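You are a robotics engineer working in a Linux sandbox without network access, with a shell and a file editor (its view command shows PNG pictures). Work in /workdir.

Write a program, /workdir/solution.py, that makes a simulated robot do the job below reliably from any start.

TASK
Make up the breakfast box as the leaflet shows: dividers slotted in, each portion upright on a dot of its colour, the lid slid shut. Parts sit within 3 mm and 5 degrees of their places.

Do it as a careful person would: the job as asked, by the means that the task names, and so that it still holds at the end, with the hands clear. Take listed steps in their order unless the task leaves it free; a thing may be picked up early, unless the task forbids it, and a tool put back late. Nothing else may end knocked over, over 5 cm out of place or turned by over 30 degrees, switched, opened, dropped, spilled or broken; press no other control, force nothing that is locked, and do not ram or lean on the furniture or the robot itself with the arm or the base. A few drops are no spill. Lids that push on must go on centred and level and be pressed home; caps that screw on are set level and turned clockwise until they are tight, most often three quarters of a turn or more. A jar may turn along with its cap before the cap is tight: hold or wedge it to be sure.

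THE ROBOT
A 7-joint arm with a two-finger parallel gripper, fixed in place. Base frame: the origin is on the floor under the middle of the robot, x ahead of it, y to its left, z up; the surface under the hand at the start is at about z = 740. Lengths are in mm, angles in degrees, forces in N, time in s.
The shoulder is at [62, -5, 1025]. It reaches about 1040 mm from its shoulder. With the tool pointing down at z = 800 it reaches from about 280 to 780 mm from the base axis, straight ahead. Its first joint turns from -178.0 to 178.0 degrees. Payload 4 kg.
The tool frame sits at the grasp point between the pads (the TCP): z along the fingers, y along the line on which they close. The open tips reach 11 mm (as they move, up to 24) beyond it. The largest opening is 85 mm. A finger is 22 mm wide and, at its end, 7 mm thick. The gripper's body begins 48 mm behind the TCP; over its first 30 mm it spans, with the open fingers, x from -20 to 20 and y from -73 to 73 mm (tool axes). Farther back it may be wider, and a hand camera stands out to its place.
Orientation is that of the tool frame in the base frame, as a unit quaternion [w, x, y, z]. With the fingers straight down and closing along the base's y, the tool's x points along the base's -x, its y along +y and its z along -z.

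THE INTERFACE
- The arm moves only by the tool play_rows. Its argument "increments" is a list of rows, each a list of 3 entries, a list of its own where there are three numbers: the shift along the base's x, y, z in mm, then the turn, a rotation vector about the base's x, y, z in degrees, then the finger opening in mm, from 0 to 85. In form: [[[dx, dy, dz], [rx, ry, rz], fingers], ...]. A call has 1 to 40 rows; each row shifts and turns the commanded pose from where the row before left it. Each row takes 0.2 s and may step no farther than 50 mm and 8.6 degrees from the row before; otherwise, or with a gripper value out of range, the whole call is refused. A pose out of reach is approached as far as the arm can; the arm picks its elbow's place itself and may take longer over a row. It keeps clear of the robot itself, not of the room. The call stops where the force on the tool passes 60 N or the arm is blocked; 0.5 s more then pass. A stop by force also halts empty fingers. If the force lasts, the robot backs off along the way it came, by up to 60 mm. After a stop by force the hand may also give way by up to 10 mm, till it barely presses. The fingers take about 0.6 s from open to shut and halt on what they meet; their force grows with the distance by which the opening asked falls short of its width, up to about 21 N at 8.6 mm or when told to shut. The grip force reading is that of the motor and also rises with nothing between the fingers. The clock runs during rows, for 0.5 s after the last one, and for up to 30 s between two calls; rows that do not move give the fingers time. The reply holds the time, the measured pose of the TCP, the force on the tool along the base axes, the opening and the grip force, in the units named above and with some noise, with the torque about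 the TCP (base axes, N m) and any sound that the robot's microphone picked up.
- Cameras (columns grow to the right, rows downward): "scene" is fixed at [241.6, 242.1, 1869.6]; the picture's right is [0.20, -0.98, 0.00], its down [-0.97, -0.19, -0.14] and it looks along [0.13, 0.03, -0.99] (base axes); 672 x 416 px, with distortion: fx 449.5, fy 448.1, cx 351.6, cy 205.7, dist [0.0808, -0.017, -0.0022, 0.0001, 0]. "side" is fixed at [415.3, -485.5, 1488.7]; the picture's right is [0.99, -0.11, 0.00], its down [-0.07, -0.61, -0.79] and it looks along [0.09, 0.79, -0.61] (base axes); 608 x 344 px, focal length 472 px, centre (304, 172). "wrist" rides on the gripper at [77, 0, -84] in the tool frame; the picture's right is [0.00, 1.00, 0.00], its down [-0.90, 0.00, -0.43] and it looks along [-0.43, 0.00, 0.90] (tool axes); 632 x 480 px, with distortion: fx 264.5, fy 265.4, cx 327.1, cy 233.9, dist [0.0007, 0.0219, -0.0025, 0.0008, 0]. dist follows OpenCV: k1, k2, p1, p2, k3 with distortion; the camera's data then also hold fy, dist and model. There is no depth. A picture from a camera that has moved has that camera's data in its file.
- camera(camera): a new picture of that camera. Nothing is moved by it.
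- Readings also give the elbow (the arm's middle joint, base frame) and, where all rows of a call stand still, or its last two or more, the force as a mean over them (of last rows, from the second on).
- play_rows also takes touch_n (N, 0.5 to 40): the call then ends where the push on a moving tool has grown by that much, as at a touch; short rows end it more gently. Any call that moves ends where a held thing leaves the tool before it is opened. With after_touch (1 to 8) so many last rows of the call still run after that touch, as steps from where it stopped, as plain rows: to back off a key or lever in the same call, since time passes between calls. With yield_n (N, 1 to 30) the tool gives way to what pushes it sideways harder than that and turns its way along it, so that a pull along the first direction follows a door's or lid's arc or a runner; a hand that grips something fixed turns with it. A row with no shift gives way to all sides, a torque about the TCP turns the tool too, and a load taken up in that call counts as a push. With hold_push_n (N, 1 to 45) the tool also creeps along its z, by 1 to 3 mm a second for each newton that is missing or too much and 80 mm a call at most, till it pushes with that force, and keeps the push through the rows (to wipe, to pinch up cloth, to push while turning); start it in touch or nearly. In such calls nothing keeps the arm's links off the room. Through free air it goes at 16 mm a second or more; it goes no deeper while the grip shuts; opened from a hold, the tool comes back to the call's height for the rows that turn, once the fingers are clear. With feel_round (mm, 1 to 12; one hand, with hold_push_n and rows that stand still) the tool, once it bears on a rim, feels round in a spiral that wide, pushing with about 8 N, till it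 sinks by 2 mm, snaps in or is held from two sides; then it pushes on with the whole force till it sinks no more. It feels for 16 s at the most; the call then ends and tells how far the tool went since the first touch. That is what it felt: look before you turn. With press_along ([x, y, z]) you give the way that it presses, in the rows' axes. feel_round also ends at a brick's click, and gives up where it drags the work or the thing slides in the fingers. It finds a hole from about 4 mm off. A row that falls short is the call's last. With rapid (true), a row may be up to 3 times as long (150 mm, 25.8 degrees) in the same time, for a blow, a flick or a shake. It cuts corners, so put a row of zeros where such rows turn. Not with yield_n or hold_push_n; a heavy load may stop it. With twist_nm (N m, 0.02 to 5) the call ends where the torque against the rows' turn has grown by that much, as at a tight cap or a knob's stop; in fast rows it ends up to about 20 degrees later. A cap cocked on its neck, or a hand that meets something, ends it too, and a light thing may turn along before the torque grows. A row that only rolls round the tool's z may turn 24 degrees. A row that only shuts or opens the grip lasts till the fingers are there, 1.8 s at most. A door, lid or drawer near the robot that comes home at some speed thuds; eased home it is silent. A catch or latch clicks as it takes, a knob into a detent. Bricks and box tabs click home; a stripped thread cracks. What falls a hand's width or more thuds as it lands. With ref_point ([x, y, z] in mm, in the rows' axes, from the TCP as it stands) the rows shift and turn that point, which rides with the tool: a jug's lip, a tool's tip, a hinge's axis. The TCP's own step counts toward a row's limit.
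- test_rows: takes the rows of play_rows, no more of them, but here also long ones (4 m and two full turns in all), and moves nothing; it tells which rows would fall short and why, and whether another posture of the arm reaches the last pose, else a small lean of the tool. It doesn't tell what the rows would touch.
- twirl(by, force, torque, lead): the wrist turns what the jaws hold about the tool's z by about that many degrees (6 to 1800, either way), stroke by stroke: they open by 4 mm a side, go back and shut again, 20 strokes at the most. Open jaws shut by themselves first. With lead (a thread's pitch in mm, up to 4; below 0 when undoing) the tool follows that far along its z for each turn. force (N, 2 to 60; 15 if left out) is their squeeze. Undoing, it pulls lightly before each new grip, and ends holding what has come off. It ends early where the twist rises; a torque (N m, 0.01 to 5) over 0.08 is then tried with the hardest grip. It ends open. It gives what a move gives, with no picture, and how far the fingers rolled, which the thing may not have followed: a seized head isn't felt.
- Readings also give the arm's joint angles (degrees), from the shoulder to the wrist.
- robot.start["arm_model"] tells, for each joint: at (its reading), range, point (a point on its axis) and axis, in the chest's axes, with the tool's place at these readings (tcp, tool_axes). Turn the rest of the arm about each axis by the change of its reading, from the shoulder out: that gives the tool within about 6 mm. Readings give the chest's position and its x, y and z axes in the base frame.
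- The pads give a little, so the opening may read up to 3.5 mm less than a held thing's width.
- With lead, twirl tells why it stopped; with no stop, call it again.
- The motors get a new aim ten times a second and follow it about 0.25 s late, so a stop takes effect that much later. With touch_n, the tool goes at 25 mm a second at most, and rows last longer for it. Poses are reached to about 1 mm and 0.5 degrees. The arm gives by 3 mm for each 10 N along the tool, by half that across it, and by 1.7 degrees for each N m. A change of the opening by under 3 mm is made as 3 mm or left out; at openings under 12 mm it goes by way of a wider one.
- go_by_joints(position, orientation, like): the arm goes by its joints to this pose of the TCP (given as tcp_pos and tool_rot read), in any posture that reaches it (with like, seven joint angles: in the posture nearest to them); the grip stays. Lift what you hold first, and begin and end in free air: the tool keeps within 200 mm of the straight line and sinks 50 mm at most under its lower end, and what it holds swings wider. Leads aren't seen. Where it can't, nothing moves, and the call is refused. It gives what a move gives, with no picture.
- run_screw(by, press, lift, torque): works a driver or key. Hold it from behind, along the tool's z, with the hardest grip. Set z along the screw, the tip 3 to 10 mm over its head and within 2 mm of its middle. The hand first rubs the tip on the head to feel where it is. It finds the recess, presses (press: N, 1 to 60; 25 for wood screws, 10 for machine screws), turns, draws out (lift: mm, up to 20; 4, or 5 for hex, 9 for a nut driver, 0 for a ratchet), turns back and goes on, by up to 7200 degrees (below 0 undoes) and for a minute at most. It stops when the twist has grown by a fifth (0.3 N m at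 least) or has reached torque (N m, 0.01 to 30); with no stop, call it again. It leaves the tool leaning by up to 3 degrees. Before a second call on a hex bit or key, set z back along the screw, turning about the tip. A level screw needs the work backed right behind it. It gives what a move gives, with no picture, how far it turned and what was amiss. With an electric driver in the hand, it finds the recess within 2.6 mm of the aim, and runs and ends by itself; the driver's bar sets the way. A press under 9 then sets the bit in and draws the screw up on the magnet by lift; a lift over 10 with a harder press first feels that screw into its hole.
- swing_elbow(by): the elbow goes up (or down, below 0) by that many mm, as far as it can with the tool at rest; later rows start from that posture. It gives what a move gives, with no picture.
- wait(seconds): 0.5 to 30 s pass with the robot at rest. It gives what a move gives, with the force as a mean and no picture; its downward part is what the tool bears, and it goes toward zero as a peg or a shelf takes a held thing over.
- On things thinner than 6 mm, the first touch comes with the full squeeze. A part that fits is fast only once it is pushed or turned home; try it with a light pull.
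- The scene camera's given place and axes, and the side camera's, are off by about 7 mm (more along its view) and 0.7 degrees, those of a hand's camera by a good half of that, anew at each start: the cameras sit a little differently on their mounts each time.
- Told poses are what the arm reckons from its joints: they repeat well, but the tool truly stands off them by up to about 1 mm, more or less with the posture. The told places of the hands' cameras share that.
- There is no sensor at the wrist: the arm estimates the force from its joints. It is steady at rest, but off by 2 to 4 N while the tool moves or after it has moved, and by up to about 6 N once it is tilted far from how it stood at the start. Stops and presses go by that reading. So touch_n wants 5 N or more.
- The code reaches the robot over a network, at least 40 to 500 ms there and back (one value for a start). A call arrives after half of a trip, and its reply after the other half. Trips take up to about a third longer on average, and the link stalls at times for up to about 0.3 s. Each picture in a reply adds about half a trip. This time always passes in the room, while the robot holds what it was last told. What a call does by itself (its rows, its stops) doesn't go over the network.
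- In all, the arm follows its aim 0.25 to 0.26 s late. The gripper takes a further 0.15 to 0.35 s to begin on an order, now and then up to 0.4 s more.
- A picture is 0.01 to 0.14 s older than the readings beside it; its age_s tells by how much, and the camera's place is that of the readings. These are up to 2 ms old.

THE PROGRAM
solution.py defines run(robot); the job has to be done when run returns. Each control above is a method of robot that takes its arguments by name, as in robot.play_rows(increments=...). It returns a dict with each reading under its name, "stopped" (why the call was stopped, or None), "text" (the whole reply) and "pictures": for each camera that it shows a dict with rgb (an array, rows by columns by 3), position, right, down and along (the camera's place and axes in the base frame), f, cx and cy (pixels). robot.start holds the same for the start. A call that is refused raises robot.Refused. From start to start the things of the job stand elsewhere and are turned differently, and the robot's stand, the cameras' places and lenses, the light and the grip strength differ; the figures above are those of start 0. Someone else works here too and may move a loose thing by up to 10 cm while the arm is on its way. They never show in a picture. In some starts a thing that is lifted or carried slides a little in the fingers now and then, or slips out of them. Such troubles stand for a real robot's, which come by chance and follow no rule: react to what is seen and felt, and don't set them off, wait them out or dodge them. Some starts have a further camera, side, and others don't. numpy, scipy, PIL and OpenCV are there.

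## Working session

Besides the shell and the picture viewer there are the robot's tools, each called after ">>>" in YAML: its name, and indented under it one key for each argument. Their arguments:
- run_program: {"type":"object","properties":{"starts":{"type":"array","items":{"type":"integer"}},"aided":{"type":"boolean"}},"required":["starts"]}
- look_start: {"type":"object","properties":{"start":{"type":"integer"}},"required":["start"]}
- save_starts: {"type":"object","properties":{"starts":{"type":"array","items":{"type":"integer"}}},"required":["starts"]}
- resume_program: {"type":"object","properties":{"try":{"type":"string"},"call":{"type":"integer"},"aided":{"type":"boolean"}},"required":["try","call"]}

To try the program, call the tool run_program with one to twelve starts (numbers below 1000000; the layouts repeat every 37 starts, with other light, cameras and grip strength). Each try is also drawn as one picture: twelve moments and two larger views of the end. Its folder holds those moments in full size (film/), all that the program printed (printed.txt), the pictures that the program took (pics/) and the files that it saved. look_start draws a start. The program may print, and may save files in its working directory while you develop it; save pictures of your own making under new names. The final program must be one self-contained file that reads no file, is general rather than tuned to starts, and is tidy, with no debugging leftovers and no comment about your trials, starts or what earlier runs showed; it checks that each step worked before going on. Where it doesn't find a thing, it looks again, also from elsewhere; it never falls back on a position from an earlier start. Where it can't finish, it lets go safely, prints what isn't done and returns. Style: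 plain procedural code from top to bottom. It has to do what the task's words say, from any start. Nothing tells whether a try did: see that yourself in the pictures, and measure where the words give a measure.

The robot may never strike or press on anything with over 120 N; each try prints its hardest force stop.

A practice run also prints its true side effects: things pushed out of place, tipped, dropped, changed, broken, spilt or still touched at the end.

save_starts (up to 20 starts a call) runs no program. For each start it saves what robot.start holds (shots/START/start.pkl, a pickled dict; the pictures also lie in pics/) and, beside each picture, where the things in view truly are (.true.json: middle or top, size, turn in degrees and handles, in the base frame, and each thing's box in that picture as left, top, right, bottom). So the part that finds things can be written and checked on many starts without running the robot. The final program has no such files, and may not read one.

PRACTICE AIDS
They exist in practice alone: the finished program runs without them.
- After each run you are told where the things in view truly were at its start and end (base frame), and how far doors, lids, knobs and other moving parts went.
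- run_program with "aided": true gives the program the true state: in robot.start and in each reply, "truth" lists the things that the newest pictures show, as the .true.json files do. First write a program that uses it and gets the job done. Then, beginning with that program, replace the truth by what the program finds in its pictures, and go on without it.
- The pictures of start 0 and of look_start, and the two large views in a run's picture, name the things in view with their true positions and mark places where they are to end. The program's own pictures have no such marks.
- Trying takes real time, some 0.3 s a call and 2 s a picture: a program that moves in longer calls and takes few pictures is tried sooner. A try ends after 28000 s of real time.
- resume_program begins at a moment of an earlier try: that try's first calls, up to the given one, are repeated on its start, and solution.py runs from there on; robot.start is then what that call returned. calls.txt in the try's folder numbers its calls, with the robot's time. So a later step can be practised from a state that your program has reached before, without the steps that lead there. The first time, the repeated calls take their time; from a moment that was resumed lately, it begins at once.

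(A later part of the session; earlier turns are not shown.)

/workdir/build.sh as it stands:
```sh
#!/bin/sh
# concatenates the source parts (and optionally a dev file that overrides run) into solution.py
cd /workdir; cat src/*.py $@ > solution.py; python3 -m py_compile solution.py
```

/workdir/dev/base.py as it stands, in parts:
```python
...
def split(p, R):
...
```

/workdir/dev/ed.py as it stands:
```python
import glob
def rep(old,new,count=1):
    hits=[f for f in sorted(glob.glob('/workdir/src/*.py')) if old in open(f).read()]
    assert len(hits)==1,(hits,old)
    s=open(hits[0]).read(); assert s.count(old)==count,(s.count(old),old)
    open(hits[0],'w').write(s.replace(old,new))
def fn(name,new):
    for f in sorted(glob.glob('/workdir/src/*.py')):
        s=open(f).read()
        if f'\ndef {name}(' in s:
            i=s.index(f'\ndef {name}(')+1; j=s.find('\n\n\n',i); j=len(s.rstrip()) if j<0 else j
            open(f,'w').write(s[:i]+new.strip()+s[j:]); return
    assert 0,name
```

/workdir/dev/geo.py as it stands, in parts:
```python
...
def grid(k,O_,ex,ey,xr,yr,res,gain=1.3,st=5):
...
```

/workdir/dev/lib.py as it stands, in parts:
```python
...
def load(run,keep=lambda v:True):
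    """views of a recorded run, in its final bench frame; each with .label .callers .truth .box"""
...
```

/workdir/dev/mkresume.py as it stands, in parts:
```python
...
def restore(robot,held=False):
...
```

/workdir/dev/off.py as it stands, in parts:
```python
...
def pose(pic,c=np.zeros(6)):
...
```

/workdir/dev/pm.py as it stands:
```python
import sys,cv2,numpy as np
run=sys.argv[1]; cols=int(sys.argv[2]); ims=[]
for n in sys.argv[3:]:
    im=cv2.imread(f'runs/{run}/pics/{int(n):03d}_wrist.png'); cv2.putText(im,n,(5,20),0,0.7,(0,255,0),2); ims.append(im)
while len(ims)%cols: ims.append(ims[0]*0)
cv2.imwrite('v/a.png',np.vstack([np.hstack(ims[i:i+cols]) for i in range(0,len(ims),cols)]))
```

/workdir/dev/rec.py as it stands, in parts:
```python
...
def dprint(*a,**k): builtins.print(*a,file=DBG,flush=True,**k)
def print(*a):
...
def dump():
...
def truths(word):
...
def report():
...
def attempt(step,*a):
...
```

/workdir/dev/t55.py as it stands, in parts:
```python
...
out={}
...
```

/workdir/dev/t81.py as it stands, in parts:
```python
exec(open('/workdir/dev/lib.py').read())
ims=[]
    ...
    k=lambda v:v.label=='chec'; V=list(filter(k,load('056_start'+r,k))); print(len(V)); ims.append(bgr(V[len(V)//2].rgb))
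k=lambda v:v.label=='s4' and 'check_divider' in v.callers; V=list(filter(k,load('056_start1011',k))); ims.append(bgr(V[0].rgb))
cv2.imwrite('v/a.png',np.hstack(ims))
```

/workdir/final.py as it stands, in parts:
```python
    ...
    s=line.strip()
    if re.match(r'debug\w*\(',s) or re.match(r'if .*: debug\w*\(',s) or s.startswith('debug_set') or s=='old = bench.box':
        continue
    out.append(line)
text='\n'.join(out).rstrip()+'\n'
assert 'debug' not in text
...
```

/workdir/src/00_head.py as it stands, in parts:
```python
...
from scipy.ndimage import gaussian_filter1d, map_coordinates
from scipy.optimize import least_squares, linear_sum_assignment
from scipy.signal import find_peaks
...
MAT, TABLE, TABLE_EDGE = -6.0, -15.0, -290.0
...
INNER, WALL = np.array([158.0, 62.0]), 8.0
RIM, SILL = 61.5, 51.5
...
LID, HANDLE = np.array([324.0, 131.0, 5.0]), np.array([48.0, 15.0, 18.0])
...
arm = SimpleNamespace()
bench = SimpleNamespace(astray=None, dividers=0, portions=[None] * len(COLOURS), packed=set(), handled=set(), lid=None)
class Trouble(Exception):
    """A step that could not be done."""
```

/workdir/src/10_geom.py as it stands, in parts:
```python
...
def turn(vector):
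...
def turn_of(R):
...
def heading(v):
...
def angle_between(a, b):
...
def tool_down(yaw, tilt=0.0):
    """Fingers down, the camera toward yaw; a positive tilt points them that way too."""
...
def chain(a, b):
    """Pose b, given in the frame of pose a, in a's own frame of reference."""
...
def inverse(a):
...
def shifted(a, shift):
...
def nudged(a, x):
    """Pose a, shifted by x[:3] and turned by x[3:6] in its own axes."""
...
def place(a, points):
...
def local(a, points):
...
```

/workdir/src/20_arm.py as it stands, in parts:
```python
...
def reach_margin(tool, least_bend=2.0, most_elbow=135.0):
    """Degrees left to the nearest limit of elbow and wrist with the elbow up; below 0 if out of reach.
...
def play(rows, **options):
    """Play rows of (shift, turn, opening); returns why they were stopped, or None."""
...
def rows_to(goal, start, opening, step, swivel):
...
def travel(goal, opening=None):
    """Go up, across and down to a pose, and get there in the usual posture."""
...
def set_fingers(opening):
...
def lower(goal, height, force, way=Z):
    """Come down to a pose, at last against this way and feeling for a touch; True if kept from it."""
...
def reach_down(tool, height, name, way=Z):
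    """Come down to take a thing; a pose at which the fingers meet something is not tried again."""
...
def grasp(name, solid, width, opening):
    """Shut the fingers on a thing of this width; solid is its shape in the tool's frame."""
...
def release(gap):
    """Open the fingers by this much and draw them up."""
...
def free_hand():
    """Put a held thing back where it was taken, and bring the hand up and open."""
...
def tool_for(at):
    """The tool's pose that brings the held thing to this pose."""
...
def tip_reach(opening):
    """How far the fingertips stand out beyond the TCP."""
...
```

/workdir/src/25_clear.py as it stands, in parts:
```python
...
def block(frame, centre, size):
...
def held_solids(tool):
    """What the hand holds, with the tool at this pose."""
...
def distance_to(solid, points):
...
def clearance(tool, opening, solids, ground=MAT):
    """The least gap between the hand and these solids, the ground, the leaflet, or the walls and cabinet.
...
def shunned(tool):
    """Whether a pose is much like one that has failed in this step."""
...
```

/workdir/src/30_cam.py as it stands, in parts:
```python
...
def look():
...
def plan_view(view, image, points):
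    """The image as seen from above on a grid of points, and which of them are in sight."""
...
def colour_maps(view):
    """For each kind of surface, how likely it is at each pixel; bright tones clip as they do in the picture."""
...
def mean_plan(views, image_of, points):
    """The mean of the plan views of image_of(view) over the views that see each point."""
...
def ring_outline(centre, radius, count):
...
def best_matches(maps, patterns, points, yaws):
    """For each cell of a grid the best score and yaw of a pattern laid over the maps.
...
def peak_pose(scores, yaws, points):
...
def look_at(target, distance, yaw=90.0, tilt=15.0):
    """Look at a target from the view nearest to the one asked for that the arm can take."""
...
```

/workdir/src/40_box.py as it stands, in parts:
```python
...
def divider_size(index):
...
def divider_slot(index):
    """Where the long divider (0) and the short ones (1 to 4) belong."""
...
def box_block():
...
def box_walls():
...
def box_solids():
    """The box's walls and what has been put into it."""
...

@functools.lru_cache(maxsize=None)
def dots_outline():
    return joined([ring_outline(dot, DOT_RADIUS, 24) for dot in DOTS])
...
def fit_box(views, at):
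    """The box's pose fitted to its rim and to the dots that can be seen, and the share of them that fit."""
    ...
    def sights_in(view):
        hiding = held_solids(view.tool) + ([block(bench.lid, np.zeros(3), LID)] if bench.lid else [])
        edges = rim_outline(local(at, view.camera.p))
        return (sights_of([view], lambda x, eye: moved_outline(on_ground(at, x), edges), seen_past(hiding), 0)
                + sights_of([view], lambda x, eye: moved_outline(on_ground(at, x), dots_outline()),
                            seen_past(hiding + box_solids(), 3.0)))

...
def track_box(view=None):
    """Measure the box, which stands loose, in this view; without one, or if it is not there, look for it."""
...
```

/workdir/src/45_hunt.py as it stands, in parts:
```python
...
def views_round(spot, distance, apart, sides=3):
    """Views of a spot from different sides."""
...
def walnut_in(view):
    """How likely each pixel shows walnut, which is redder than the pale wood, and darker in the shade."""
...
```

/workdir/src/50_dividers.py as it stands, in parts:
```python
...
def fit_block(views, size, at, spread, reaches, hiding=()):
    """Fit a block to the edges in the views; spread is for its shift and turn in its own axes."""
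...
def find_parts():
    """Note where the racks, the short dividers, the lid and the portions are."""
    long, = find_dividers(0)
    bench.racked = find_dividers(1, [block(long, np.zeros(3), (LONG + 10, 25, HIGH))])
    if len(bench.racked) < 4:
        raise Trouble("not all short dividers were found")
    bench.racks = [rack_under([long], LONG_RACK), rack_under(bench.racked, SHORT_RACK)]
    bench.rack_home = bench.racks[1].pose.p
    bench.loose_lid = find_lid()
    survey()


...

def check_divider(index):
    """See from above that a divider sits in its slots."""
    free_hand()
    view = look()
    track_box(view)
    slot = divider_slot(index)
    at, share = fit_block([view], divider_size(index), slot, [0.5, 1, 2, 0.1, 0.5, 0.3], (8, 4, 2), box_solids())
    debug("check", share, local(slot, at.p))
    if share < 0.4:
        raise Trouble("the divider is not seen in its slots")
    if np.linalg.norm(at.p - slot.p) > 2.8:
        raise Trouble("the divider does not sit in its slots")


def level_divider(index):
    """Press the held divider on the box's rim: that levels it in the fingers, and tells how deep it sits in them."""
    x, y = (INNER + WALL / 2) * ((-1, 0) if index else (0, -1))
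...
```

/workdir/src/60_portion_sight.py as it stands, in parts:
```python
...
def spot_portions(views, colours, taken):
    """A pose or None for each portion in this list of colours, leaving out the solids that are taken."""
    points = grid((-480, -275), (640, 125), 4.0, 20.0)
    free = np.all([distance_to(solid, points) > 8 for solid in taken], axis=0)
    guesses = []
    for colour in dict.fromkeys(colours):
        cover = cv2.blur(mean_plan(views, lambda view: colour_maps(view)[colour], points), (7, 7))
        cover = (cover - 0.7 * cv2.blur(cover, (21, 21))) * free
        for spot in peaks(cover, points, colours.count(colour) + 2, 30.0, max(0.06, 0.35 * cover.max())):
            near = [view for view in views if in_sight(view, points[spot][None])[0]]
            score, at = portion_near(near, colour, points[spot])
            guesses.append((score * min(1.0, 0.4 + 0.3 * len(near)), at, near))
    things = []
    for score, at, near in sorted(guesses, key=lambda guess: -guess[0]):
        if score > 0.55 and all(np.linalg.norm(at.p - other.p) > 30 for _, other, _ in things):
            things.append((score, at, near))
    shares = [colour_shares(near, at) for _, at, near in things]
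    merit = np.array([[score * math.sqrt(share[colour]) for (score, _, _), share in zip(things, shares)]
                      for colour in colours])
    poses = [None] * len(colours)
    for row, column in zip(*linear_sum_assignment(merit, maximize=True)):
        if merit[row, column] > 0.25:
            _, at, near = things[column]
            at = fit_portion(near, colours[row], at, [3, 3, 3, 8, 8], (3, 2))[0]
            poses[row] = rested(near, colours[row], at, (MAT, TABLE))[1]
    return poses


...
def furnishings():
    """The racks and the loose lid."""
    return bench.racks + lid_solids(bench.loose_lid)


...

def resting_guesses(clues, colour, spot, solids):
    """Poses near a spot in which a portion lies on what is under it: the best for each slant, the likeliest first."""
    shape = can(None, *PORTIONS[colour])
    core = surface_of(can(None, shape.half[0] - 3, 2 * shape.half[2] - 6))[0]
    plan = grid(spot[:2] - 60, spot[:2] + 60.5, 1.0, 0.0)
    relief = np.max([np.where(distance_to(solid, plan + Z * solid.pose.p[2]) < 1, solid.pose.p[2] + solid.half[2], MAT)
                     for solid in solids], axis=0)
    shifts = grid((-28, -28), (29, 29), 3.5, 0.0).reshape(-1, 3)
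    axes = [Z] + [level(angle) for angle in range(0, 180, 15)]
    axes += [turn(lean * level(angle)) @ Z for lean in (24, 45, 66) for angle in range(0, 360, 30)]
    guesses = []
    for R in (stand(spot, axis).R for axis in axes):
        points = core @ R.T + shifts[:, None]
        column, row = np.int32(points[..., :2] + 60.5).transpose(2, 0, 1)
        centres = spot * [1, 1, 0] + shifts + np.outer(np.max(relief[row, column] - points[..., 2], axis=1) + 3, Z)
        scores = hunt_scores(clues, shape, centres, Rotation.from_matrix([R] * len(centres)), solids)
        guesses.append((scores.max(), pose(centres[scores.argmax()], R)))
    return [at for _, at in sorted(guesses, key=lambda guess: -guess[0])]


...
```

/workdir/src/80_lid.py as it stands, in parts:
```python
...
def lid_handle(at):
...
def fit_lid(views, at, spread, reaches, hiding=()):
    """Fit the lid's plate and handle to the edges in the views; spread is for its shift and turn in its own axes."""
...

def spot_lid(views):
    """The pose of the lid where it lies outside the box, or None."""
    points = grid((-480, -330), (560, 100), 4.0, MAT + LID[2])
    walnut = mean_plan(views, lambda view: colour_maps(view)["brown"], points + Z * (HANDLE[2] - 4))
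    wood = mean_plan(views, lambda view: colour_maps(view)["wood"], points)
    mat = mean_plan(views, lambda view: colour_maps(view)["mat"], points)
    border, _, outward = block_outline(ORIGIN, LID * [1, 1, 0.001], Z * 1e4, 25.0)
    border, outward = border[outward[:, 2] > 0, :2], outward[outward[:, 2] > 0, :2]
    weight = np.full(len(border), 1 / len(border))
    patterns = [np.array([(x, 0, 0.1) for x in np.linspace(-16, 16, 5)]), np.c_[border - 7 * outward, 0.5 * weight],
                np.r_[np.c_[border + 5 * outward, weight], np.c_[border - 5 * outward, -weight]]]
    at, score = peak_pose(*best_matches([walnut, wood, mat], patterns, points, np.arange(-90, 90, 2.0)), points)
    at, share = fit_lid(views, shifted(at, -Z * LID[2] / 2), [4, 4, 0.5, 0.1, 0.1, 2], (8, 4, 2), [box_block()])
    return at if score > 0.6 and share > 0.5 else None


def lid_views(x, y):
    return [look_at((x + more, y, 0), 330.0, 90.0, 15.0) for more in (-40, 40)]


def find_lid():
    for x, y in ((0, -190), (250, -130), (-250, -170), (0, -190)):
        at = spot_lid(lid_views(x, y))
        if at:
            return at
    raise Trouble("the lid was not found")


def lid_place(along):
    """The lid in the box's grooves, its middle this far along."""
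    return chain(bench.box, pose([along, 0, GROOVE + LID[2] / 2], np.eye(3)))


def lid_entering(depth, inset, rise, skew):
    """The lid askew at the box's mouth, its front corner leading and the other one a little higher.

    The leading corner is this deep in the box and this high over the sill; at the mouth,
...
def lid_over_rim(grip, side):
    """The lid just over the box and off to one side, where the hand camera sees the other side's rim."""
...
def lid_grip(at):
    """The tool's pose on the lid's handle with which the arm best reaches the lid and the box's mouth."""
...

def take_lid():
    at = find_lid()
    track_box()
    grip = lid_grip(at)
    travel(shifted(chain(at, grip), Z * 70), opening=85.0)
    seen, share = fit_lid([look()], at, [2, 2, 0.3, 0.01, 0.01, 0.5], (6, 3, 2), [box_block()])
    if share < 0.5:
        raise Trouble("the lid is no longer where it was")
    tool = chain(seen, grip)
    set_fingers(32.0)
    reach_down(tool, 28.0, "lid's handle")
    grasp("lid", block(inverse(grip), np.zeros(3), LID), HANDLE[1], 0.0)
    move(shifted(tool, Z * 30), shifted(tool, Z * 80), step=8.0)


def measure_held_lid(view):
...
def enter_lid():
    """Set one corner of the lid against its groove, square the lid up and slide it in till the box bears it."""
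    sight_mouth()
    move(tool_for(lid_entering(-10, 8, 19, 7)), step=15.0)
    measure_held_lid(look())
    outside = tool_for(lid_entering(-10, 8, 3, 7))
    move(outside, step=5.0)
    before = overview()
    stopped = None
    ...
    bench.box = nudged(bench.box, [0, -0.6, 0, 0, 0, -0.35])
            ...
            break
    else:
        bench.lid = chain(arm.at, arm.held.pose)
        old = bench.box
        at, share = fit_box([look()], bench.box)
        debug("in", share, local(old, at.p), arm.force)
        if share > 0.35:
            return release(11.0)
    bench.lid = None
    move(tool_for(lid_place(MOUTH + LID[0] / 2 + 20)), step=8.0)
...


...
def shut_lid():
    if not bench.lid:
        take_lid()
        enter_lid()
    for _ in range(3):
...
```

```bash
cd /workdir && cp -r src src_bak7 && cat > dev/e90.py <<'EOF'
import sys; sys.path.append('/workdir/dev')
from ed import *
fn('check_divider','''
def check_divider(index):
    """See from above that a divider sits in its slots; in doubt, from all round."""
    free_hand()
    views = [look()]
    track_box(views[0])
    slot, spread = divider_slot(index), [0.5, 1, 2, 0.1, 0.5, 0.3]
    for again in (True, False):
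        at, share = fit_block(views, divider_size(index), slot, spread, (8, 4, 2), box_solids())
        debug("check", share, local(slot, at.p))
        if share > 0.4 and np.linalg.norm(at.p - slot.p) < 2.8:
            return
        if again:
            views += views_round(slot.p, 240.0, 60.0)
    raise Trouble("the divider does not sit in its slots")
''')
rep('''        old = bench.box
        at, share = fit_box([look()], bench.box)
        debug("in", share, local(old, at.p), arm.force)
''','''        _, share = fit_box([look()], bench.box)
        debug("in", share, arm.force)
''')
rep('''def resting_guesses(clues''','''def resting_guesses(clues''')
rep('''    plan = grid(spot[:2] - 60, spot[:2] + 60.5, 1.0, 0.0)
    relief = np.max([np.where(distance_to(solid, plan + Z * solid.pose.p[2]) < 1, solid.pose.p[2] + solid.half[2], MAT)
                     for solid in solids], axis=0)
''','''    relief = relief_under(grid(spot[:2] - 60, spot[:2] + 60.5, 1.0, 0.0), solids)
''')
rep('''@functools.lru_cache(maxsize=None)
def hand_spheres''','''def relief_under(points, solids):
    """For points at the level of the box's floor, the height of the mat or of the upright solid that is there."""
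    return np.max([np.where(distance_to(solid, points + Z * solid.pose.p[2]) < 1, solid.pose.p[2] + solid.half[2], MAT)
                   for solid in solids], axis=0)


@functools.lru_cache(maxsize=None)
def hand_spheres''')
rep('import least_squares, linear_sum_assignment','import least_squares, linear_sum_assignment, linprog')
rep('''def lid_views(x, y):''','''def lid_at_rest(handle):
    """How the lid lies on what is under it, with its handle about at this pose."""
    flat = pose(handle.p * [1, 1, 0], turn(Z * heading(handle.R[:, 0])))
    plan = grid(-LID[:2] / 2, LID[:2] / 2, 4.0, 0.0).reshape(-1, 3)
    relief = relief_under(place(flat, plan), box_solids() + bench.racks)
    along, across, height = linprog(Z, A_ub=-plan - Z, b_ub=-relief, bounds=(None, None)).x
    R = flat.R @ turn(np.degrees(np.arctan([across, -along, 0])))
    middle = handle.p - R[:, 2] * (LID[2] + HANDLE[2]) / 2
    return pose([*middle[:2], height + LID[2] / 2], R)


def spot_handle(views):
    """The pose of the lid's handle, a walnut block amid plain wood at any height, or None."""
    walnuts = {id(view): walnut_in(view) for view in views}
    core = np.array([(x, y, 0.1) for x in np.linspace(-20, 20, 5) for y in (-3, 3)])
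    ring = ring_outline(np.zeros(3), 1.0, 16)[0]
    patterns = [np.vstack([core, ring * [40, 22, 0] - Z / 16]), ring * [55, 40, 0] + Z / 32]
    matches = []
    for height in np.linspace(MAT, RIM, 7) + LID[2] + HANDLE[2] / 2:
        points = grid((-480, -330), (560, 100), 4.0, height)
        maps = [mean_plan(views, lambda view: walnuts[id(view)], points),
                mean_plan(views, lambda view: colour_maps(view)["wood"], points)]
        matches.append(peak_pose(*best_matches(maps, patterns, points, np.arange(-90, 90, 6.0)), points))
    fits = [fit_block(views, HANDLE, at, [4, 4, 6, 5, 5, 5], (6, 4, 2, 2)) for at, score in matches if score > 0.8]
    debug("handle", [(m[0].p, round(m[1], 2)) for m in matches], [(f[0].p, round(f[1], 2)) for f in fits])
    return max(fits, key=lambda fit: fit[1], default=(None, 0))[0]


def spot_fallen_lid(views):
    """The pose of the lid where it lies on other things, and the share of its outline that bears this out."""
    handle = spot_handle(views)
    if not handle:
        return None, 0.0
    flat = pose(handle.p - Z * (LID[2] + HANDLE[2]) / 2, turn(Z * heading(handle.R[:, 0])))
    return max((fit_lid(views, nudged(start, [0, 0, 0, 0, 0, yaw]), [3, 3, 3, 2, 1, 3], (12, 8, 4, 2), box_walls())
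                for start in (lid_at_rest(handle), flat) for yaw in (0, 4, -4)), key=lambda fit: fit[1])


def lid_views(x, y):''')
EOF
python3 dev/e90.py && cat > dev/t90.py <<'EOF'
import sys,time; sys.path.append('/workdir/dev')
exec(open('/workdir/dev/lib.py').read())
def debug(*a): pass
for r in sys.argv[1:]:
    V=load(r,lambda v:'find_lid' in v.callers)
    L=[v for v in V if 'find_lid' in v.callers]
    for k in range(0,len(L),2):
        views=L[k:k+2]; bench.box=views[0].box; bench.packed=views[0].packed; bench.dividers=views[0].dividers
        at=spot_lid(views)
        s0=fit_lid(views,at,[4, 4, 0.5, 0.1, 0.1, 2], (2,), [box_block()])[1] if at else 0
        t=time.time(); at2,s=spot_fallen_lid(views)
        print(r,views[0].n,at and at.p,round(s0,2),'|',at2 and local(at,at2.p),at2 and turn_of(at.R.T@at2.R),round(s,2),round(time.time()-t,1))
EOF
python3 dev/t90.py 056_start1011 056_start1012 056_start1013 056_start1014 056_start1015 056_start1016 056_start1017 056_start1018; grep -n "^shut\|^chec" runs/056_start1013/debug.txt; tail -3 runs/056_start1013/calls.txt
```

```text
056_start1011 10 [  -0.3  -192.6    -3.77] 0.91 | [0.04 0.14 0.11] [-0.74  0.03  0.  ] 0.94 6.2
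056_start1011 160 [  -0.38 -192.81   -3.68] 0.91 | [ 0.05  0.01 -0.04] [-0.05  0.05  0.  ] 0.91 5.8
056_start1012 10 [   0.29 -192.64   -3.42] 0.92 | [0.03 0.01 0.02] [-0.04  0.02 -0.  ] 0.92 5.2
056_start1012 172 [   0.34 -192.85   -3.34] 0.9 | [0.04 0.03 0.04] [-0.18  0.03  0.  ] 0.9 5.7
056_start1013 10 [   0.58 -192.84   -3.25] 0.92 | [0.12 0.05 0.06] [-0.29  0.08  0.  ] 0.91 5.8
056_start1013 163 [   0.37 -192.91   -3.2 ] 0.93 | [0.08 0.04 0.08] [-0.24  0.05  0.  ] 0.92 5.1
056_start1014 10 [  -0.18 -192.8    -3.52] 0.91 | [-0.15  0.03 -0.01] [-0.17 -0.12 -0.  ] 0.91 5.5
056_start1014 167 [  -0.4  -192.71   -3.52] 0.92 | [-0.11 -0.   -0.01] [ 0.01 -0.1  -0.  ] 0.91 5.4
056_start1015 10 [   0.47 -193.06   -3.49] 0.94 | [-0.04  0.08  0.04] [-0.48 -0.03 -0.  ] 0.92 5.3
056_start1015 146 [   0.33 -192.9    -3.39] 0.96 | [0.02 0.04 0.05] [-0.36  0.01 -0.  ] 0.94 5.2
056_start1016 10 [  -0.92 -192.71   -3.86] 0.95 | [ 0.18 -0.05 -0.04] [ 0.3   0.15 -0.03] 0.95 5.2
056_start1016 174 [  -0.71 -192.83   -3.87] 0.95 | [ 0.19 -0.04 -0.01] [ 0.35  0.15 -0.03] 0.95 5.1
056_start1017 10 [  -0.43 -192.79   -3.61] 0.91 | [-0.1   0.05  0.  ] [-0.33 -0.08 -0.  ] 0.91 5.3
056_start1017 141 [  -0.12 -192.76   -3.89] 0.91 | [-0.06  0.06 -0.07] [-0.35 -0.05 -0.  ] 0.91 5.3
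056_start1018 10 [  -0.73 -193.08   -3.77] 0.98 | [-0.01  0.06 -0.03] [-0.3  -0.01 -0.  ] 0.96 5.3
056_start1018 141 [  -0.66 -193.09   -3.63] 0.97 | [-0.1   0.08  0.02] [-0.44 -0.08 -0.01] 0.95 5.6
28:chec check 0.57 0.95 [ 0.3 -0.2 -0. ] 1.01
29:chec check 0.69 0.1 [-1.   0.8 -0. ] 0.37
30:shut grip [-1.   0.   0.1] 7.01
31:shut box 0.84 [-0.5  0.6  0.9] 0.27
32:shut in 0.76 [-0.   0.3  0. ] [-1.4  1.4 -2.7]
33:shut gap 0.83 [134.3  -0.7  65.9]
34:shut gap 0.83 [ 3.3 -0.6 66.2]
805 1497.7 s play_rows
806 1499.0 s wait
807 1499.3 s camera
```

```bash
cd /workdir && cat > dev/t91.py <<'EOF'
import sys,time; sys.path.append('/workdir/dev')
exec(open('/workdir/dev/lib.py').read())
LAST=[0]
def debug(*a): LAST[0]=(max(m[1] for m in a[1]),max([f[1] for f in a[2]],default=0))
r=sys.argv[1]
try:
    V=load(r,lambda v:'find_lid' in getattr(v,'callers',()))
except Exception as e:
    sys.exit()
L=[v for v in V if 'find_lid' in getattr(v,'callers',())]
for k in range(0,len(L),2):
    views=L[k:k+2]; bench.box=views[0].box; bench.packed=set(); bench.dividers=0
    if not hasattr(bench,'racks'): bench.racks=[]
    at=spot_lid(views)
    s0=fit_lid(views,at,[4, 4, 0.5, 0.1, 0.1, 2], (2,), [box_block()])[1] if at else 0
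    t=time.time(); at2,s=spot_fallen_lid(views)
    print(r,views[0].n,round(s0,2),'|',at and at2 and round(np.linalg.norm(local(at,at2.p)),1),at and at2 and round(np.linalg.norm(turn_of(at.R.T@at2.R)),1),round(s,2),*LAST[0])
EOF
nproc; for d in runs/*/; do [ -f $d/views.pkl ] && basename $d; done | grep -v "^056" | OMP_NUM_THREADS=1 xargs -P 4 -n 1 python3 dev/t91.py 2>&1 | tail -70
```

```text
2
Traceback (most recent call last):
  File "/workdir/dev/t91.py", line 17, in <module>
    print(r,views[0].n,round(s0,2),'|',at and at2 and round(np.linalg.norm(local(at,at2.p)),1),at and at2 and round(np.linalg.norm(turn_of(at.R.T@at2.R)),1),round(s,2),*LAST[0])
            ^^^^^^^^^^
AttributeError: 'types.SimpleNamespace' object has no attribute 'n'
046_start56 10 0.92 | 0.1 0.4 0.91 1.46 0.85
046_start71 10 0.95 | 0.1 0.1 0.94 1.47 0.91
046_start6 10 0.89 | 0.1 0.2 0.9 1.46 0.89
046_start51 10 0.92 | 0.1 0.5 0.93 1.46 0.75
048_start105 10 0.97 | 0.2 0.2 0.97 1.47 0.88
048_start56 10 0.9 | 0.1 0.3 0.91 1.46 0.89
048_start51 10 0.93 | 0.1 0.4 0.93 1.46 0.73
047_start51 10 0.94 | 0.1 0.1 0.94 1.46 0.8
048_start6 10 0.88 | 0.1 0.2 0.88 1.46 0.86
049_start56 10 0.93 | 0.1 0.4 0.91 1.46 0.89
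048_start95 10 0.92 | 0.2 0.5 0.9 1.46 0.9
049_start51 10 0.93 | 0.1 0.2 0.92 1.46 0.73
049_start95 10 0.92 | 0.1 0.4 0.91 1.46 0.89
050_start56 10 0.93 | 0.1 0.2 0.91 1.46 0.89
050_start51 10 0.94 | 0.1 0.0 0.94 1.46 0.81
051_start105 10 0.98 | 0.1 0.2 0.98 1.47 0.91
051_start95 10 0.92 | 0.1 0.4 0.91 1.46 0.8
053_start1002 10 0.94 | 0.1 0.5 0.94 1.47 0.88
053_start1004 10 0.9 | 0.1 0.5 0.9 1.47 0.8
053_start1003 10 0.85 | 0.4 1.3 0.92 1.46 0.81
```

```bash
cd /workdir && cat > dev/e91.py <<'EOF'
import sys,re,glob; sys.path.append('/workdir/dev')
from ed import *
s=open('/workdir/src/80_lid.py').read()
i=s.index('def spot_lid('); j=s.index('def lid_at_rest(')
open('/workdir/src/80_lid.py','w').write(s[:i]+s[j:])
fn('spot_handle','''
def spot_handle(views):
    """The pose of the lid's handle, a walnut block amid plain wood at any height, or None."""
    walnuts, woods = [walnut_in(view) for view in views], maps_of(views, "wood")
    core = np.array([(x, y, 0.1) for x in np.linspace(-20, 20, 5) for y in (-3, 3)])
    ring = ring_outline(np.zeros(3), 1.0, 16)[0]
    patterns = [np.vstack([core, ring * [40, 22, 0] - Z / 16]), ring * [55, 40, 0] + Z / 32]
    matches = []
    for height in np.linspace(MAT, RIM, 6) + LID[2] + HANDLE[2] / 2:
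        points = grid((-480, -330), (560, 100), 4.0, height)
        plans = [mean_plan(views, images, points) for images in (walnuts, woods)]
        matches.append(peak_pose(*best_matches(plans, patterns, points, np.arange(-90, 90, 6.0)), points))
    fits = [fit_block(views, HANDLE, at, [4, 4, 6, 5, 5, 5], (6, 4, 2, 2)) for at, score in matches if score > 0.9]
    debug("handle", max(m[1] for m in matches), max([f[1] for f in fits], default=0.0))
    return max(fits, key=lambda fit: fit[1])[0] if fits else None
''')
fn('spot_fallen_lid','''
def spot_lid(views):
    """The pose of the lid, taken as level where that fits nearly as well as a slant; or None."""
    handle = spot_handle(views)
    if not handle:
        return None
    flat = pose(handle.p - Z * (LID[2] + HANDLE[2]) / 2, turn(Z * heading(handle.R[:, 0])))
    fits = []
    for (start, slant), yaw in itertools.product(((flat, 0.01), (lid_at_rest(handle), 1.0)), (0, 4, -4)):
        at, share = fit_lid(views, nudged(start, [0, 0, 0, 0, 0, yaw]), [3, 3, 3, 2 * slant, slant, 3], (12, 8, 4, 2),
                            box_walls())
        fits.append((share - 0.08 * slant, at))
    share, at = max(fits, key=lambda fit: fit[0])
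    debug("lid", share, at.p, turn_of(at.R))
    return at if share > 0.55 else None
''')
s=open('/workdir/src/80_lid.py').read()
i=s.index('def lid_views('); j=s.index('def find_lid(')
open('/workdir/src/80_lid.py','w').write(s[:i]+s[j:])
fn('find_lid','''
def find_lid():
    for x, y in ((0, -190), (250, -90), (0, -30), (-250, -170), (0, -190)):
        bench.lid = spot_lid([look_at((x + more, y, 0), 330.0, 90.0, 15.0) for more in (-40, 40)])
        if bench.lid:
            return
    raise Trouble("the lid was not found")


def lid_is_in():
    """Whether the lid is known to lie in the box's grooves."""
    if not bench.lid:
        return False
    mouth = np.abs(local(bench.lid, lid_place(INNER[0]).p))
    return np.all(mouth < (LID[0] / 2, 4, 4)) and angle_between(bench.lid.R[:, 2], Z) < 5
''')
fn('take_lid','''
def take_lid():
    grip = lid_grip(bench.lid)
    travel(shifted(chain(bench.lid, grip), Z * 70), opening=85.0)
    seen, share = fit_lid([look()], bench.lid, [2, 2, 0.3, 0.01, 0.01, 0.5], (6, 3, 2), box_walls())
    debug("hover", share, local(bench.lid, seen.p))
    if share < 0.5:
        raise Trouble("the lid is no longer where it was")
    tool = chain(seen, grip)
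    set_fingers(32.0)
    reach_down(tool, 28.0, "lid's handle", seen.R[:, 2])
    bench.lid = None
    grasp("lid", block(inverse(grip), np.zeros(3), LID), HANDLE[1], 0.0)
    move(shifted(tool, Z * 30), shifted(tool, Z * 80), step=8.0)
''')
rep('''    if not bench.lid:
        take_lid()
''','''    if not lid_is_in():
        find_lid()
        track_box()
    if not lid_is_in():
        take_lid()
''')
rep('    bench.loose_lid = find_lid()\n','    find_lid()\n')
fn('lid_solids','''
def lid_solids():
    return [block(bench.lid, np.zeros(3), LID), lid_handle(bench.lid)] if bench.lid else []
''')
for f in glob.glob('/workdir/src/*.py'):
    s=open(f).read(); open(f,'w').write(s.replace('lid_solids(bench.loose_lid)','lid_solids()'))
rep('held_solids(view.tool) + ([block(bench.lid, np.zeros(3), LID)] if bench.lid else [])','held_solids(view.tool) + lid_solids()')
fn('mean_plan','''
def maps_of(views, surface):
    return [colour_maps(view)[surface] for view in views]


def mean_plan(views, images, points):
    """The mean of the plan views of these images, one for each view, over the views that see each point."""
    plans = [plan_view(view, image, points) for view, image in zip(views, images)]
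    return sum(image * seen for image, seen in plans) / np.maximum(sum(seen for _, seen in plans), 1)
''')
rep('mean_plan(views, lambda view: colour_maps(view)[colour], points)','mean_plan(views, maps_of(views, colour), points)')
rep('''        bench.lid = chain(arm.at, arm.held.pose)
        _, share = fit_box([look()], bench.box)
        debug("in", share, arm.force)
        if share > 0.35:
            return release(11.0)
    bench.lid = None
''','''        _, share = fit_box([look()], bench.box)
        debug("in", share, arm.force)
        if share > 0.35:
            bench.lid = lid_place(along)
            return release(11.0)
''')
EOF
python3 dev/e91.py; grep -n "loose_lid\|mean_plan\|bench.lid" src/*.py | cut -c1-150
cat > dev/ldrops.py <<'EOF'
STAGES=[(0,0.5),(0,0.8),(1,0.6),(2,0.4),(5,1.0),(10,0.5)]
_move=move; COUNT=[None]
_enter_lid=enter_lid
def enter_lid():
    COUNT[0]=0
    try: return _enter_lid()
    finally: COUNT[0]=None
def move(*goals,opening=None,step=40.0,swivel=8.0,**options):
    if COUNT[0] is not None and STAGES:
        n=COUNT[0]; COUNT[0]+=1
        if n==STAGES[0][0]:
            _,f=STAGES.pop(0); COUNT[0]=None
            rows=rows_to(goals[0],arm.aim,arm.opening,step,swivel); k=int(f*len(rows))
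            play(rows[:k]); dprint('--- drop',n,f,chain(arm.at,arm.held.pose).p,arm.reading['time']); arm.held=None; set_fingers(30.0); set_fingers(30.0)
            raise Trouble('dropped')
    return _move(*goals,opening=opening,step=step,swivel=swivel,**options)
_take_lid=take_lid
def take_lid():
    for p,t in truths('lid'): debug('true',p.p,t['tilt'],'err',bench.lid.p-p.p,angle_between(bench.lid.R[:,2],Z))
    _take_lid()
def run(robot):
    restore(robot); bench.lid=None
    try: dprint(attempt(shut_lid)); report()
    finally: dump()
EOF
python3 - <<'EOF'
import pickle
for r in ('1011','1013','1015','1017'):
    d=pickle.load(open(f'/workdir/runs/056_start{r}/views.pkl','rb'))
    v=[v for v in d['views'] if v['label']=='chec'][-1]
    print(r,v['time'],[l for l in open(f'/workdir/runs/056_start{r}/calls.txt') if abs(float(l.split()[1])-v['time'])<1.0],[l for l in open(f'/workdir/runs/056_start{r}/debug.txt') if 'shut grip' in l])
EOF
grep "shut grip" runs/056*/debug.txt
```

```text
src/30_cam.py:136:def mean_plan(views, images, points):
src/50_dividers.py:65:    return [block(bench.lid, np.zeros(3), LID), lid_handle(bench.lid)] if bench.lid else []
src/60_portion_sight.py:142:        cover = cv2.blur(mean_plan(views, maps_of(views, colour), points), (7, 7))
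src/80_lid.py:35:        plans = [mean_plan(views, images, points) for images in (walnuts, woods)]
src/80_lid.py:60:        bench.lid = spot_lid([look_at((x + more, y, 0), 330.0, 90.0, 15.0) for more in (-40, 40)])
src/80_lid.py:61:        if bench.lid:
src/80_lid.py:68:    if not bench.lid:
src/80_lid.py:70:    mouth = np.abs(local(bench.lid, lid_place(INNER[0]).p))
src/80_lid.py:71:    return np.all(mouth < (LID[0] / 2, 4, 4)) and angle_between(bench.lid.R[:, 2], Z) < 5
src/80_lid.py:113:    grip = lid_grip(bench.lid)
src/80_lid.py:114:    travel(shifted(chain(bench.lid, grip), Z * 70), opening=85.0)
src/80_lid.py:115:    seen, share = fit_lid([look()], bench.lid, [2, 2, 0.3, 0.01, 0.01, 0.5], (6, 3, 2), box_walls())
src/80_lid.py:116:    debug("hover", share, local(bench.lid, seen.p))
src/80_lid.py:122:    bench.lid = None
src/80_lid.py:200:            bench.lid = lid_place(along)
src/80_lid.py:209:    along = local(bench.box, bench.lid.p)[0]
src/80_lid.py:219:    bench.lid = lid_place(along)
src/80_lid.py:242:    bench.lid = lid_place(along)
1011 1236.1 ['726 1236.1 s wait\n', '727 1236.2 s camera\n'] ['shut grip [-1.  0.  0.] 8.0\n']
1013 1383.4 ['740 1383.4 s wait\n', '741 1383.7 s camera\n'] ['shut grip [-1.   0.   0.1] 7.01\n']
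1015 1277.1 ['667 1277.1 s wait\n', '668 1277.4 s camera\n'] ['shut grip [-1.  0.  0.] 8.0\n']
1017 1263.7 ['651 1263.7 s wait\n', '652 1263.9 s camera\n'] ['shut grip [-1.  0.  0.] 8.0\n']
runs/056_start1011/debug.txt:shut grip [-1.  0.  0.] 8.0
runs/056_start1012/debug.txt:shut grip [-1.   0.   0.1] 7.09
runs/056_start1013/debug.txt:shut grip [-1.   0.   0.1] 7.01
runs/056_start1014/debug.txt:shut grip [-1.   0.   0.1] 7.5
runs/056_start1015/debug.txt:shut grip [-1.  0.  0.] 8.0
runs/056_start1016/debug.txt:shut grip [1.  0.  0.3] 2.7
runs/056_start1017/debug.txt:shut grip [-1.  0.  0.] 8.0
runs/056_start1018/debug.txt:shut grip [-1.   0.   0.1] 7.5
```

```bash
cd /workdir && python3 dev/mkresume.py 056_start1017 1263.9 && ./build.sh dev/rec.py dev/_state.py dev/ldrops.py
```

```text
chec ['look', 'look_at', 'check_portions', 'attempt', 'attempt'] 1263.7 None
```

>>> resume_program:
  try: "056_start1017"
  call: 652
  aided: true

```text
start 1017: the program ran to its end; ended at 1951 s after 254 calls; force stops 0; side effects: none; picture: runs/057_start1017/film.png
truly, at the start (base frame, mm): long divider middle [335.0, 420.0, 770.0], turned -45.0 degrees; short divider middle [104.0, 688.0, 770.0], turned 45.0 degrees; short divider middle [134.0, 658.0, 770.0], turned 45.0 degrees; short divider middle [163.0, 629.0, 770.0], turned 45.0 degrees; short divider middle [193.0, 599.0, 770.0], turned 45.0 degrees; strawberry jam jar middle [553.0, 161.0, 772.0], turned 9.0 degrees; marmalade jar middle [752.0, 130.0, 759.0], turned -136.0 degrees; plum jam jar middle [708.0, 68.0, 763.0], turned 161.0 degrees; nut spread jar middle [651.0, 179.0, 772.0], turned -91.0 degrees; biscuit roll middle [594.0, 346.0, 772.0], turned -45.0 degrees; green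 tea tin middle [613.0, 112.0, 771.0], turned 2.0 degrees; ground coffee tin middle [807.0, 189.0, 762.0], turned -34.0 degrees; creamer tub middle [503.0, 101.0, 769.0], turned 166.0 degrees; creamer tub middle [595.0, 240.0, 769.0], turned -51.0 degrees; sugar drum middle [524.0, 252.0, 769.0], turned -144.0 degrees; sliding lid middle [269.0, 353.0, 760.0], turned -45.0 degrees
truly, at the end (base frame, mm): long divider middle [405.0, 490.0, 772.0], turned -45.0 degrees; short divider middle [473.0, 422.0, 772.0], turned 45.0 degrees; short divider middle [427.0, 468.0, 772.0], turned 45.0 degrees; short divider middle [382.0, 513.0, 772.0], turned 45.0 degrees; short divider middle [338.0, 558.0, 772.0], turned 45.0 degrees; strawberry jam jar middle [338.0, 604.0, 778.0], turned -126.0 degrees; marmalade jar middle [383.0, 558.0, 778.0], turned -57.0 degrees; plum jam jar middle [428.0, 513.0, 778.0], turned -109.0 degrees; nut spread jar middle [472.0, 467.0, 778.0], turned -46.0 degrees; biscuit roll middle [518.0, 423.0, 778.0], turned 90.0 degrees; green tea tin middle [292.0, 559.0, 777.0], turned -133.0 degrees; ground coffee tin middle [337.0, 513.0, 777.0], turned 131.0 degrees; creamer tub middle [383.0, 468.0, 775.0], turned 31.0 degrees; creamer tub middle [427.0, 423.0, 775.0], turned 84.0 degrees; sugar drum middle [473.0, 376.0, 775.0], turned 170.0 degrees; sliding lid middle [395.0, 352.0, 802.0], turned -45.0 degrees
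shut Trouble: the arm did not get where it should: it fell short
shut Trouble: the arm did not get where it should: it fell short
shut Trouble: the arm did not get where it should: it fell short
shut Trouble: the arm did not get where it should: it fell short
shut Trouble: the arm did not get where it should: it fell short
shut Trouble: the arm did not get where it should: it fell short
shut Trouble: the arm did not get where it should: it fell short
shut Trouble: the arm did not get where it should: it fell short
shut Trouble: the arm did not get where it should: it fell short
shut Trouble: the arm did not get where it should: it fell short
shut Trouble: the arm did not get where it should: it fell short
```

```bash
cd /workdir && head -40 runs/057_start1017/debug.txt | cut -c1-200; python3 dev/pm.py 057_start1017 2 4 5
```

```text
shut handle 1.47 0.91
shut lid 0.91 [  -0.1 -192.9   -3.8] [-0. -0.  0.]
shut true [  -0.2 -193.2    4.7] 0 err [ 0.   0.3 -8.5] 0.0
shut grip [-1.  0.  0.] 8.0
shut hover 0.9 [-0.1 -0.1  0.1]
--- drop 0 0.5 [ 88.8 -92.2  75.3] 1302.9
Trouble: dropped
shut handle 1.45 0.67
shut lid 0.83 [ 89.8 -98.7  39.2] [42.2 -0.1 -0.1]
shut true [  89.6 -104.8   46.7] 42 err [ 0.2  6.1 -7.5] 42.16
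shut grip [0.9 0.  0.5] -15.94
shut lag 1336.3 [-2.5 -6.7 -6.7] [-1.8 -2.9 -8.9] [ 1.1 -1.3 -0.3]
shut unwind it fell short [113.5, 39.8, 55.6, 126.3, 58.8, 11.5, -175.4]
shut lag 1337.5 [-20.7  28.   32.3] [-0.  -0.1  0. ] [ 0.7 -1.3 -0.3]
shut lag 1338.6 [-69.1  80.2 146.7] [40.  24.6 -9.1] [ 0.4 -1.7 -0.2]
shut lag 1355.5 [ 5.6 -9.7 -2. ] [-1.9 -1.6 -5.3] [ 1.1 -0.6 -3.5]
shut unwind it fell short [113.6, 40.9, 57.5, 126.1, 55.3, 10.9, -175.2]
Trouble: the arm did not get where it should: it fell short
shut lag 1359.1 [104.4 115.6 113. ] [-5.9 38.3 83.8] [ 0.8 -2.8 -1.1]
shut unwind it fell short [112.2, 36.5, 53.8, 126.3, 56.6, 14.1, -169.5]
shut lag 1360.1 [-23.4  28.9  36.2] [ 0.1 -0.1  0.1] [ 1.8 -2.1 -2.7]
shut lag 1361.1 [-67.8  82.9 152. ] [38.  25.7 -9. ] [ 1.9 -1.9 -2.7]
shut handle 1.44 0.7
shut lid 0.8 [ 89.9 -98.4  39.3] [41.8 -0.1 -0. ]
shut true [  89.6 -104.8   46.7] 42 err [ 0.2  6.4 -7.3] 41.84
shut grip [0.9 0.  0.5] -15.4
shut lag 1396.9 [-2.7 -5.7 -4.6] [-1.5 -2.3 -7.5] [ 1.8 -1.8 -1.7]
shut unwind it fell short [114.0, 41.0, 56.6, 126.1, 56.0, 11.1, -174.5]
shut lag 1397.9 [-25.8  35.6  40.4] [ 0.  0. -0.] [ 0.9 -2.6 -4. ]
shut lag 1399.8 [-63.   76.6 151.3] [38.6 22.7 -8.7] [-0.1 -1.6  0.4]
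shut lag 1416.5 [ 4.6 -8.4 -0.9] [-1.1 -1.6 -4.4] [ 0.5 -1.9 -1. ]
shut unwind it fell short [114.8, 42.5, 59.4, 126.4, 53.1, 9.1, -174.3]
Trouble: the arm did not get where it should: it fell short
shut lag 1419.7 [109.7 119.9 121.1] [-4.2 41.2 88.5] [ 3.5 -0.9 -1.7]
shut unwind it fell short [114.7, 42.0, 58.8, 126.4, 53.2, 9.6, -173.7]
shut lag 1420.7 [-23.9  35.5  39. ] [0. 0. 0.] [ 1.5  0.1 -0.9]
shut lag 1421.8 [-52.9  76.2 148. ] [39.4 21.5 -8.4] [ 1.1 -2.5 -2.1]
shut handle 1.45 0.68
shut lid 0.81 [ 90.  -98.8  39.4] [42.1 -0.1 -0.1]
shut true [  89.6 -104.8   46.7] 42 err [ 0.3  6.  -7.3] 42.08
[ WARN:0@0.016] global loadsave.cpp:275 findDecoder imread_('runs/057_start1017/pics/004_wrist.png'): can't open/read file: check file path/integrity
[ WARN:0@0.016] global loadsave.cpp:275 findDecoder imread_('runs/057_start1017/pics/005_wrist.png'): can't open/read file: check file path/integrity
Traceback (most recent call last):
  File "/workdir/dev/pm.py", line 6, in <module>
    cv2.imwrite('v/a.png',np.vstack([np.hstack(ims[i:i+cols]) for i in range(0,len(ims),cols)]))
    ~~~~~~~~~~~^^^^^^^^^^^^^^^^^^^^^^^^^^^^^^^^^^^^^^^^^^^^^^^^^^^^^^^^^^^^^^^^^^^^^^^^^^^^^^^^^
cv2.error: OpenCV(4.12.0) :-1: error: (-5:Bad argument) in function 'imwrite'
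> Overload resolution failed:
>  - img data type = object is not supported
>  - Expected Ptr<cv::UMat> for argument 'img'
```

View /workdir/v/a.png

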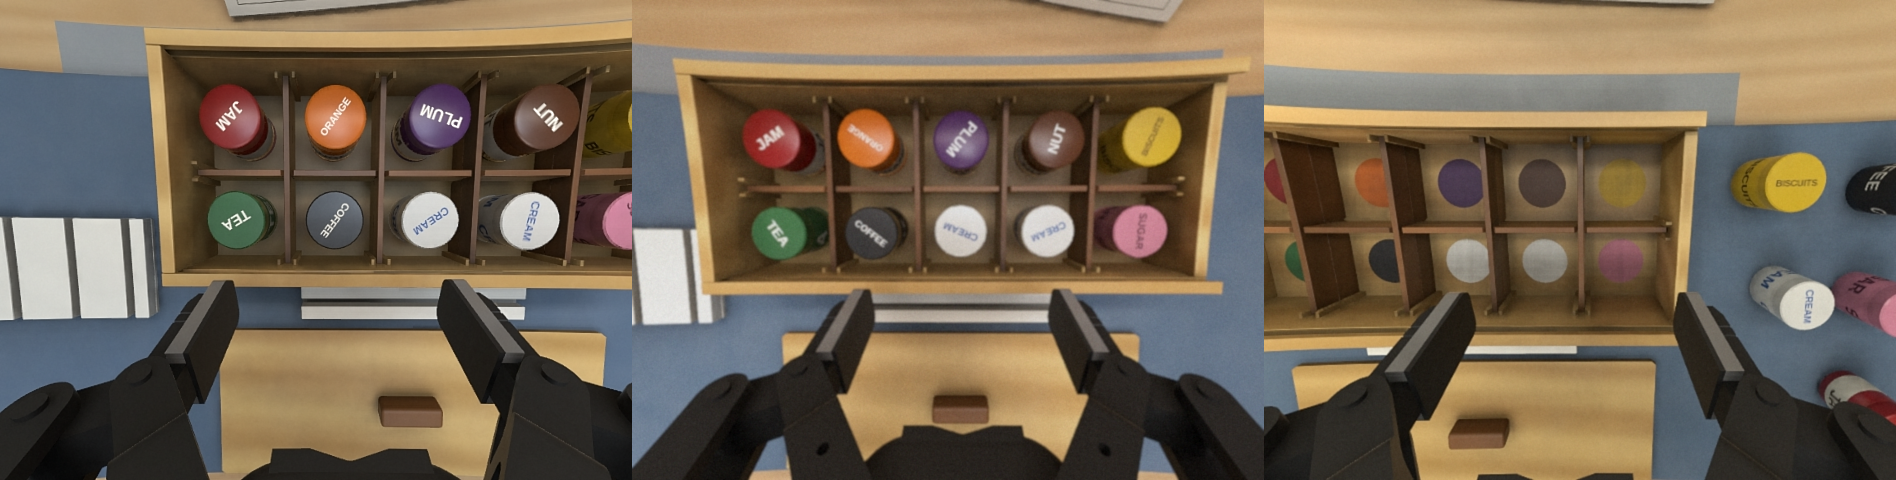

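```bash
cd /workdir && cat > dev/e92.py <<'EOF'
import sys,re,glob; sys.path.append('/workdir/dev')
from ed import *
fn('lid_grip','''
def lid_hold(yaws, tilts, places):
    """Of these ways to hold the handle, the one with which the arm best reaches the lid and then places(grip)."""
    holds = []
    for yaw, tilt in itertools.product(yaws, tilts):
        R, width = tool_down(yaw, tilt), HANDLE[0 if yaw % 180 else 1]
        grip = pose(Z * (LID[2] / 2 + 2.5 + 11 * abs(R[2, 0])) - R[:, 2] * tip_reach(width), R)
        tools = [chain(at, grip) for at in (bench.lid, shifted(bench.lid, Z * 80), *places(grip))]
        margins = [min(reach_margin(tool), clearance(tool, width + 17, box_walls(), TABLE) + 5) for tool in tools]
        merit = min(8.0, *margins) - abs(tilt) / 10 - 20 * shunned(tools[0]) - 20 * shunned(tools[1])
        holds.append(SimpleNamespace(grip=grip, width=width, merit=merit))
    debug("grip", max(holds, key=lambda hold: hold.merit).grip.R[0], max(hold.merit for hold in holds))
    return max(holds, key=lambda hold: hold.merit)


def sliding_hold():
    return lid_hold((180, 0), range(-10, 35, 5),
                    lambda grip: (lid_entering(-10, 8, 19, 7), lid_over_rim(grip, 1), lid_place(135.0)))
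''')
fn('take_lid','''
def take_lid(hold):
    travel(shifted(chain(bench.lid, hold.grip), Z * 70), opening=85.0)
    seen, share = fit_lid([look()], bench.lid, [2, 2, 0.3, 0.01, 0.01, 0.5], (6, 3, 2), box_walls())
    debug("hover", share, local(bench.lid, seen.p))
    if share < 0.5:
        raise Trouble("the lid is no longer where it was")
    tool = chain(seen, hold.grip)
    set_fingers(hold.width + 17)
    reach_down(tool, 28.0, "lid's handle", seen.R[:, 2])
    bench.lid = None
    grasp("lid", block(inverse(hold.grip), np.zeros(3), LID), hold.width, hold.width - 15)
    move(shifted(tool, Z * 30), shifted(tool, Z * 80), step=8.0)


def lay_lid_back():
    """Bring a lid that lies badly for the arm back to where it first lay."""
    home, above = bench.lid_home, shifted(bench.lid_home, Z * 80)
    take_lid(lid_hold(range(0, 360, 90), range(-40, 45, 5), lambda grip: (home, above)))
    if move(tool_for(above), step=15.0, swivel=4.0):
        raise Trouble("the lid could not be brought back")
    lower(tool_for(home), 25.0, 8.0)
    release(11.0)
    find_lid()
''')
rep('''        take_lid()
        enter_lid()
''','''        if sliding_hold().merit < 0 and np.linalg.norm(bench.lid.p - bench.lid_home.p) > 10:
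            lay_lid_back()
        take_lid(sliding_hold())
        enter_lid()
''')
rep('''    bench.rack_home = bench.racks[1].pose.p
    find_lid()
''','''    find_lid()
    bench.rack_home, bench.lid_home = bench.racks[1].pose.p, bench.lid
''')
EOF
python3 dev/e92.py; python3 - <<'EOF'
s=open('/workdir/dev/ldrops.py').read()
s=s.replace('def take_lid():','def take_lid(hold):').replace('    _take_lid()','    _take_lid(hold)').replace('bench.lid=None','bench.lid=None; bench.lid_home=bench.loose_lid')
s=s.replace("bench.lid.p-p.p","place(bench.lid,Z*9)-p.p")
open('/workdir/dev/ldrops.py','w').write(s)
EOF
./build.sh dev/rec.py dev/_state.py dev/ldrops.py; ls runs/057_start1017/pics | head
```

```text
710_wrist.json
710_wrist.png
713_wrist.json
713_wrist.png
716_wrist.json
716_wrist.png
719_wrist.json
719_wrist.png
723_wrist.json
723_wrist.png
```

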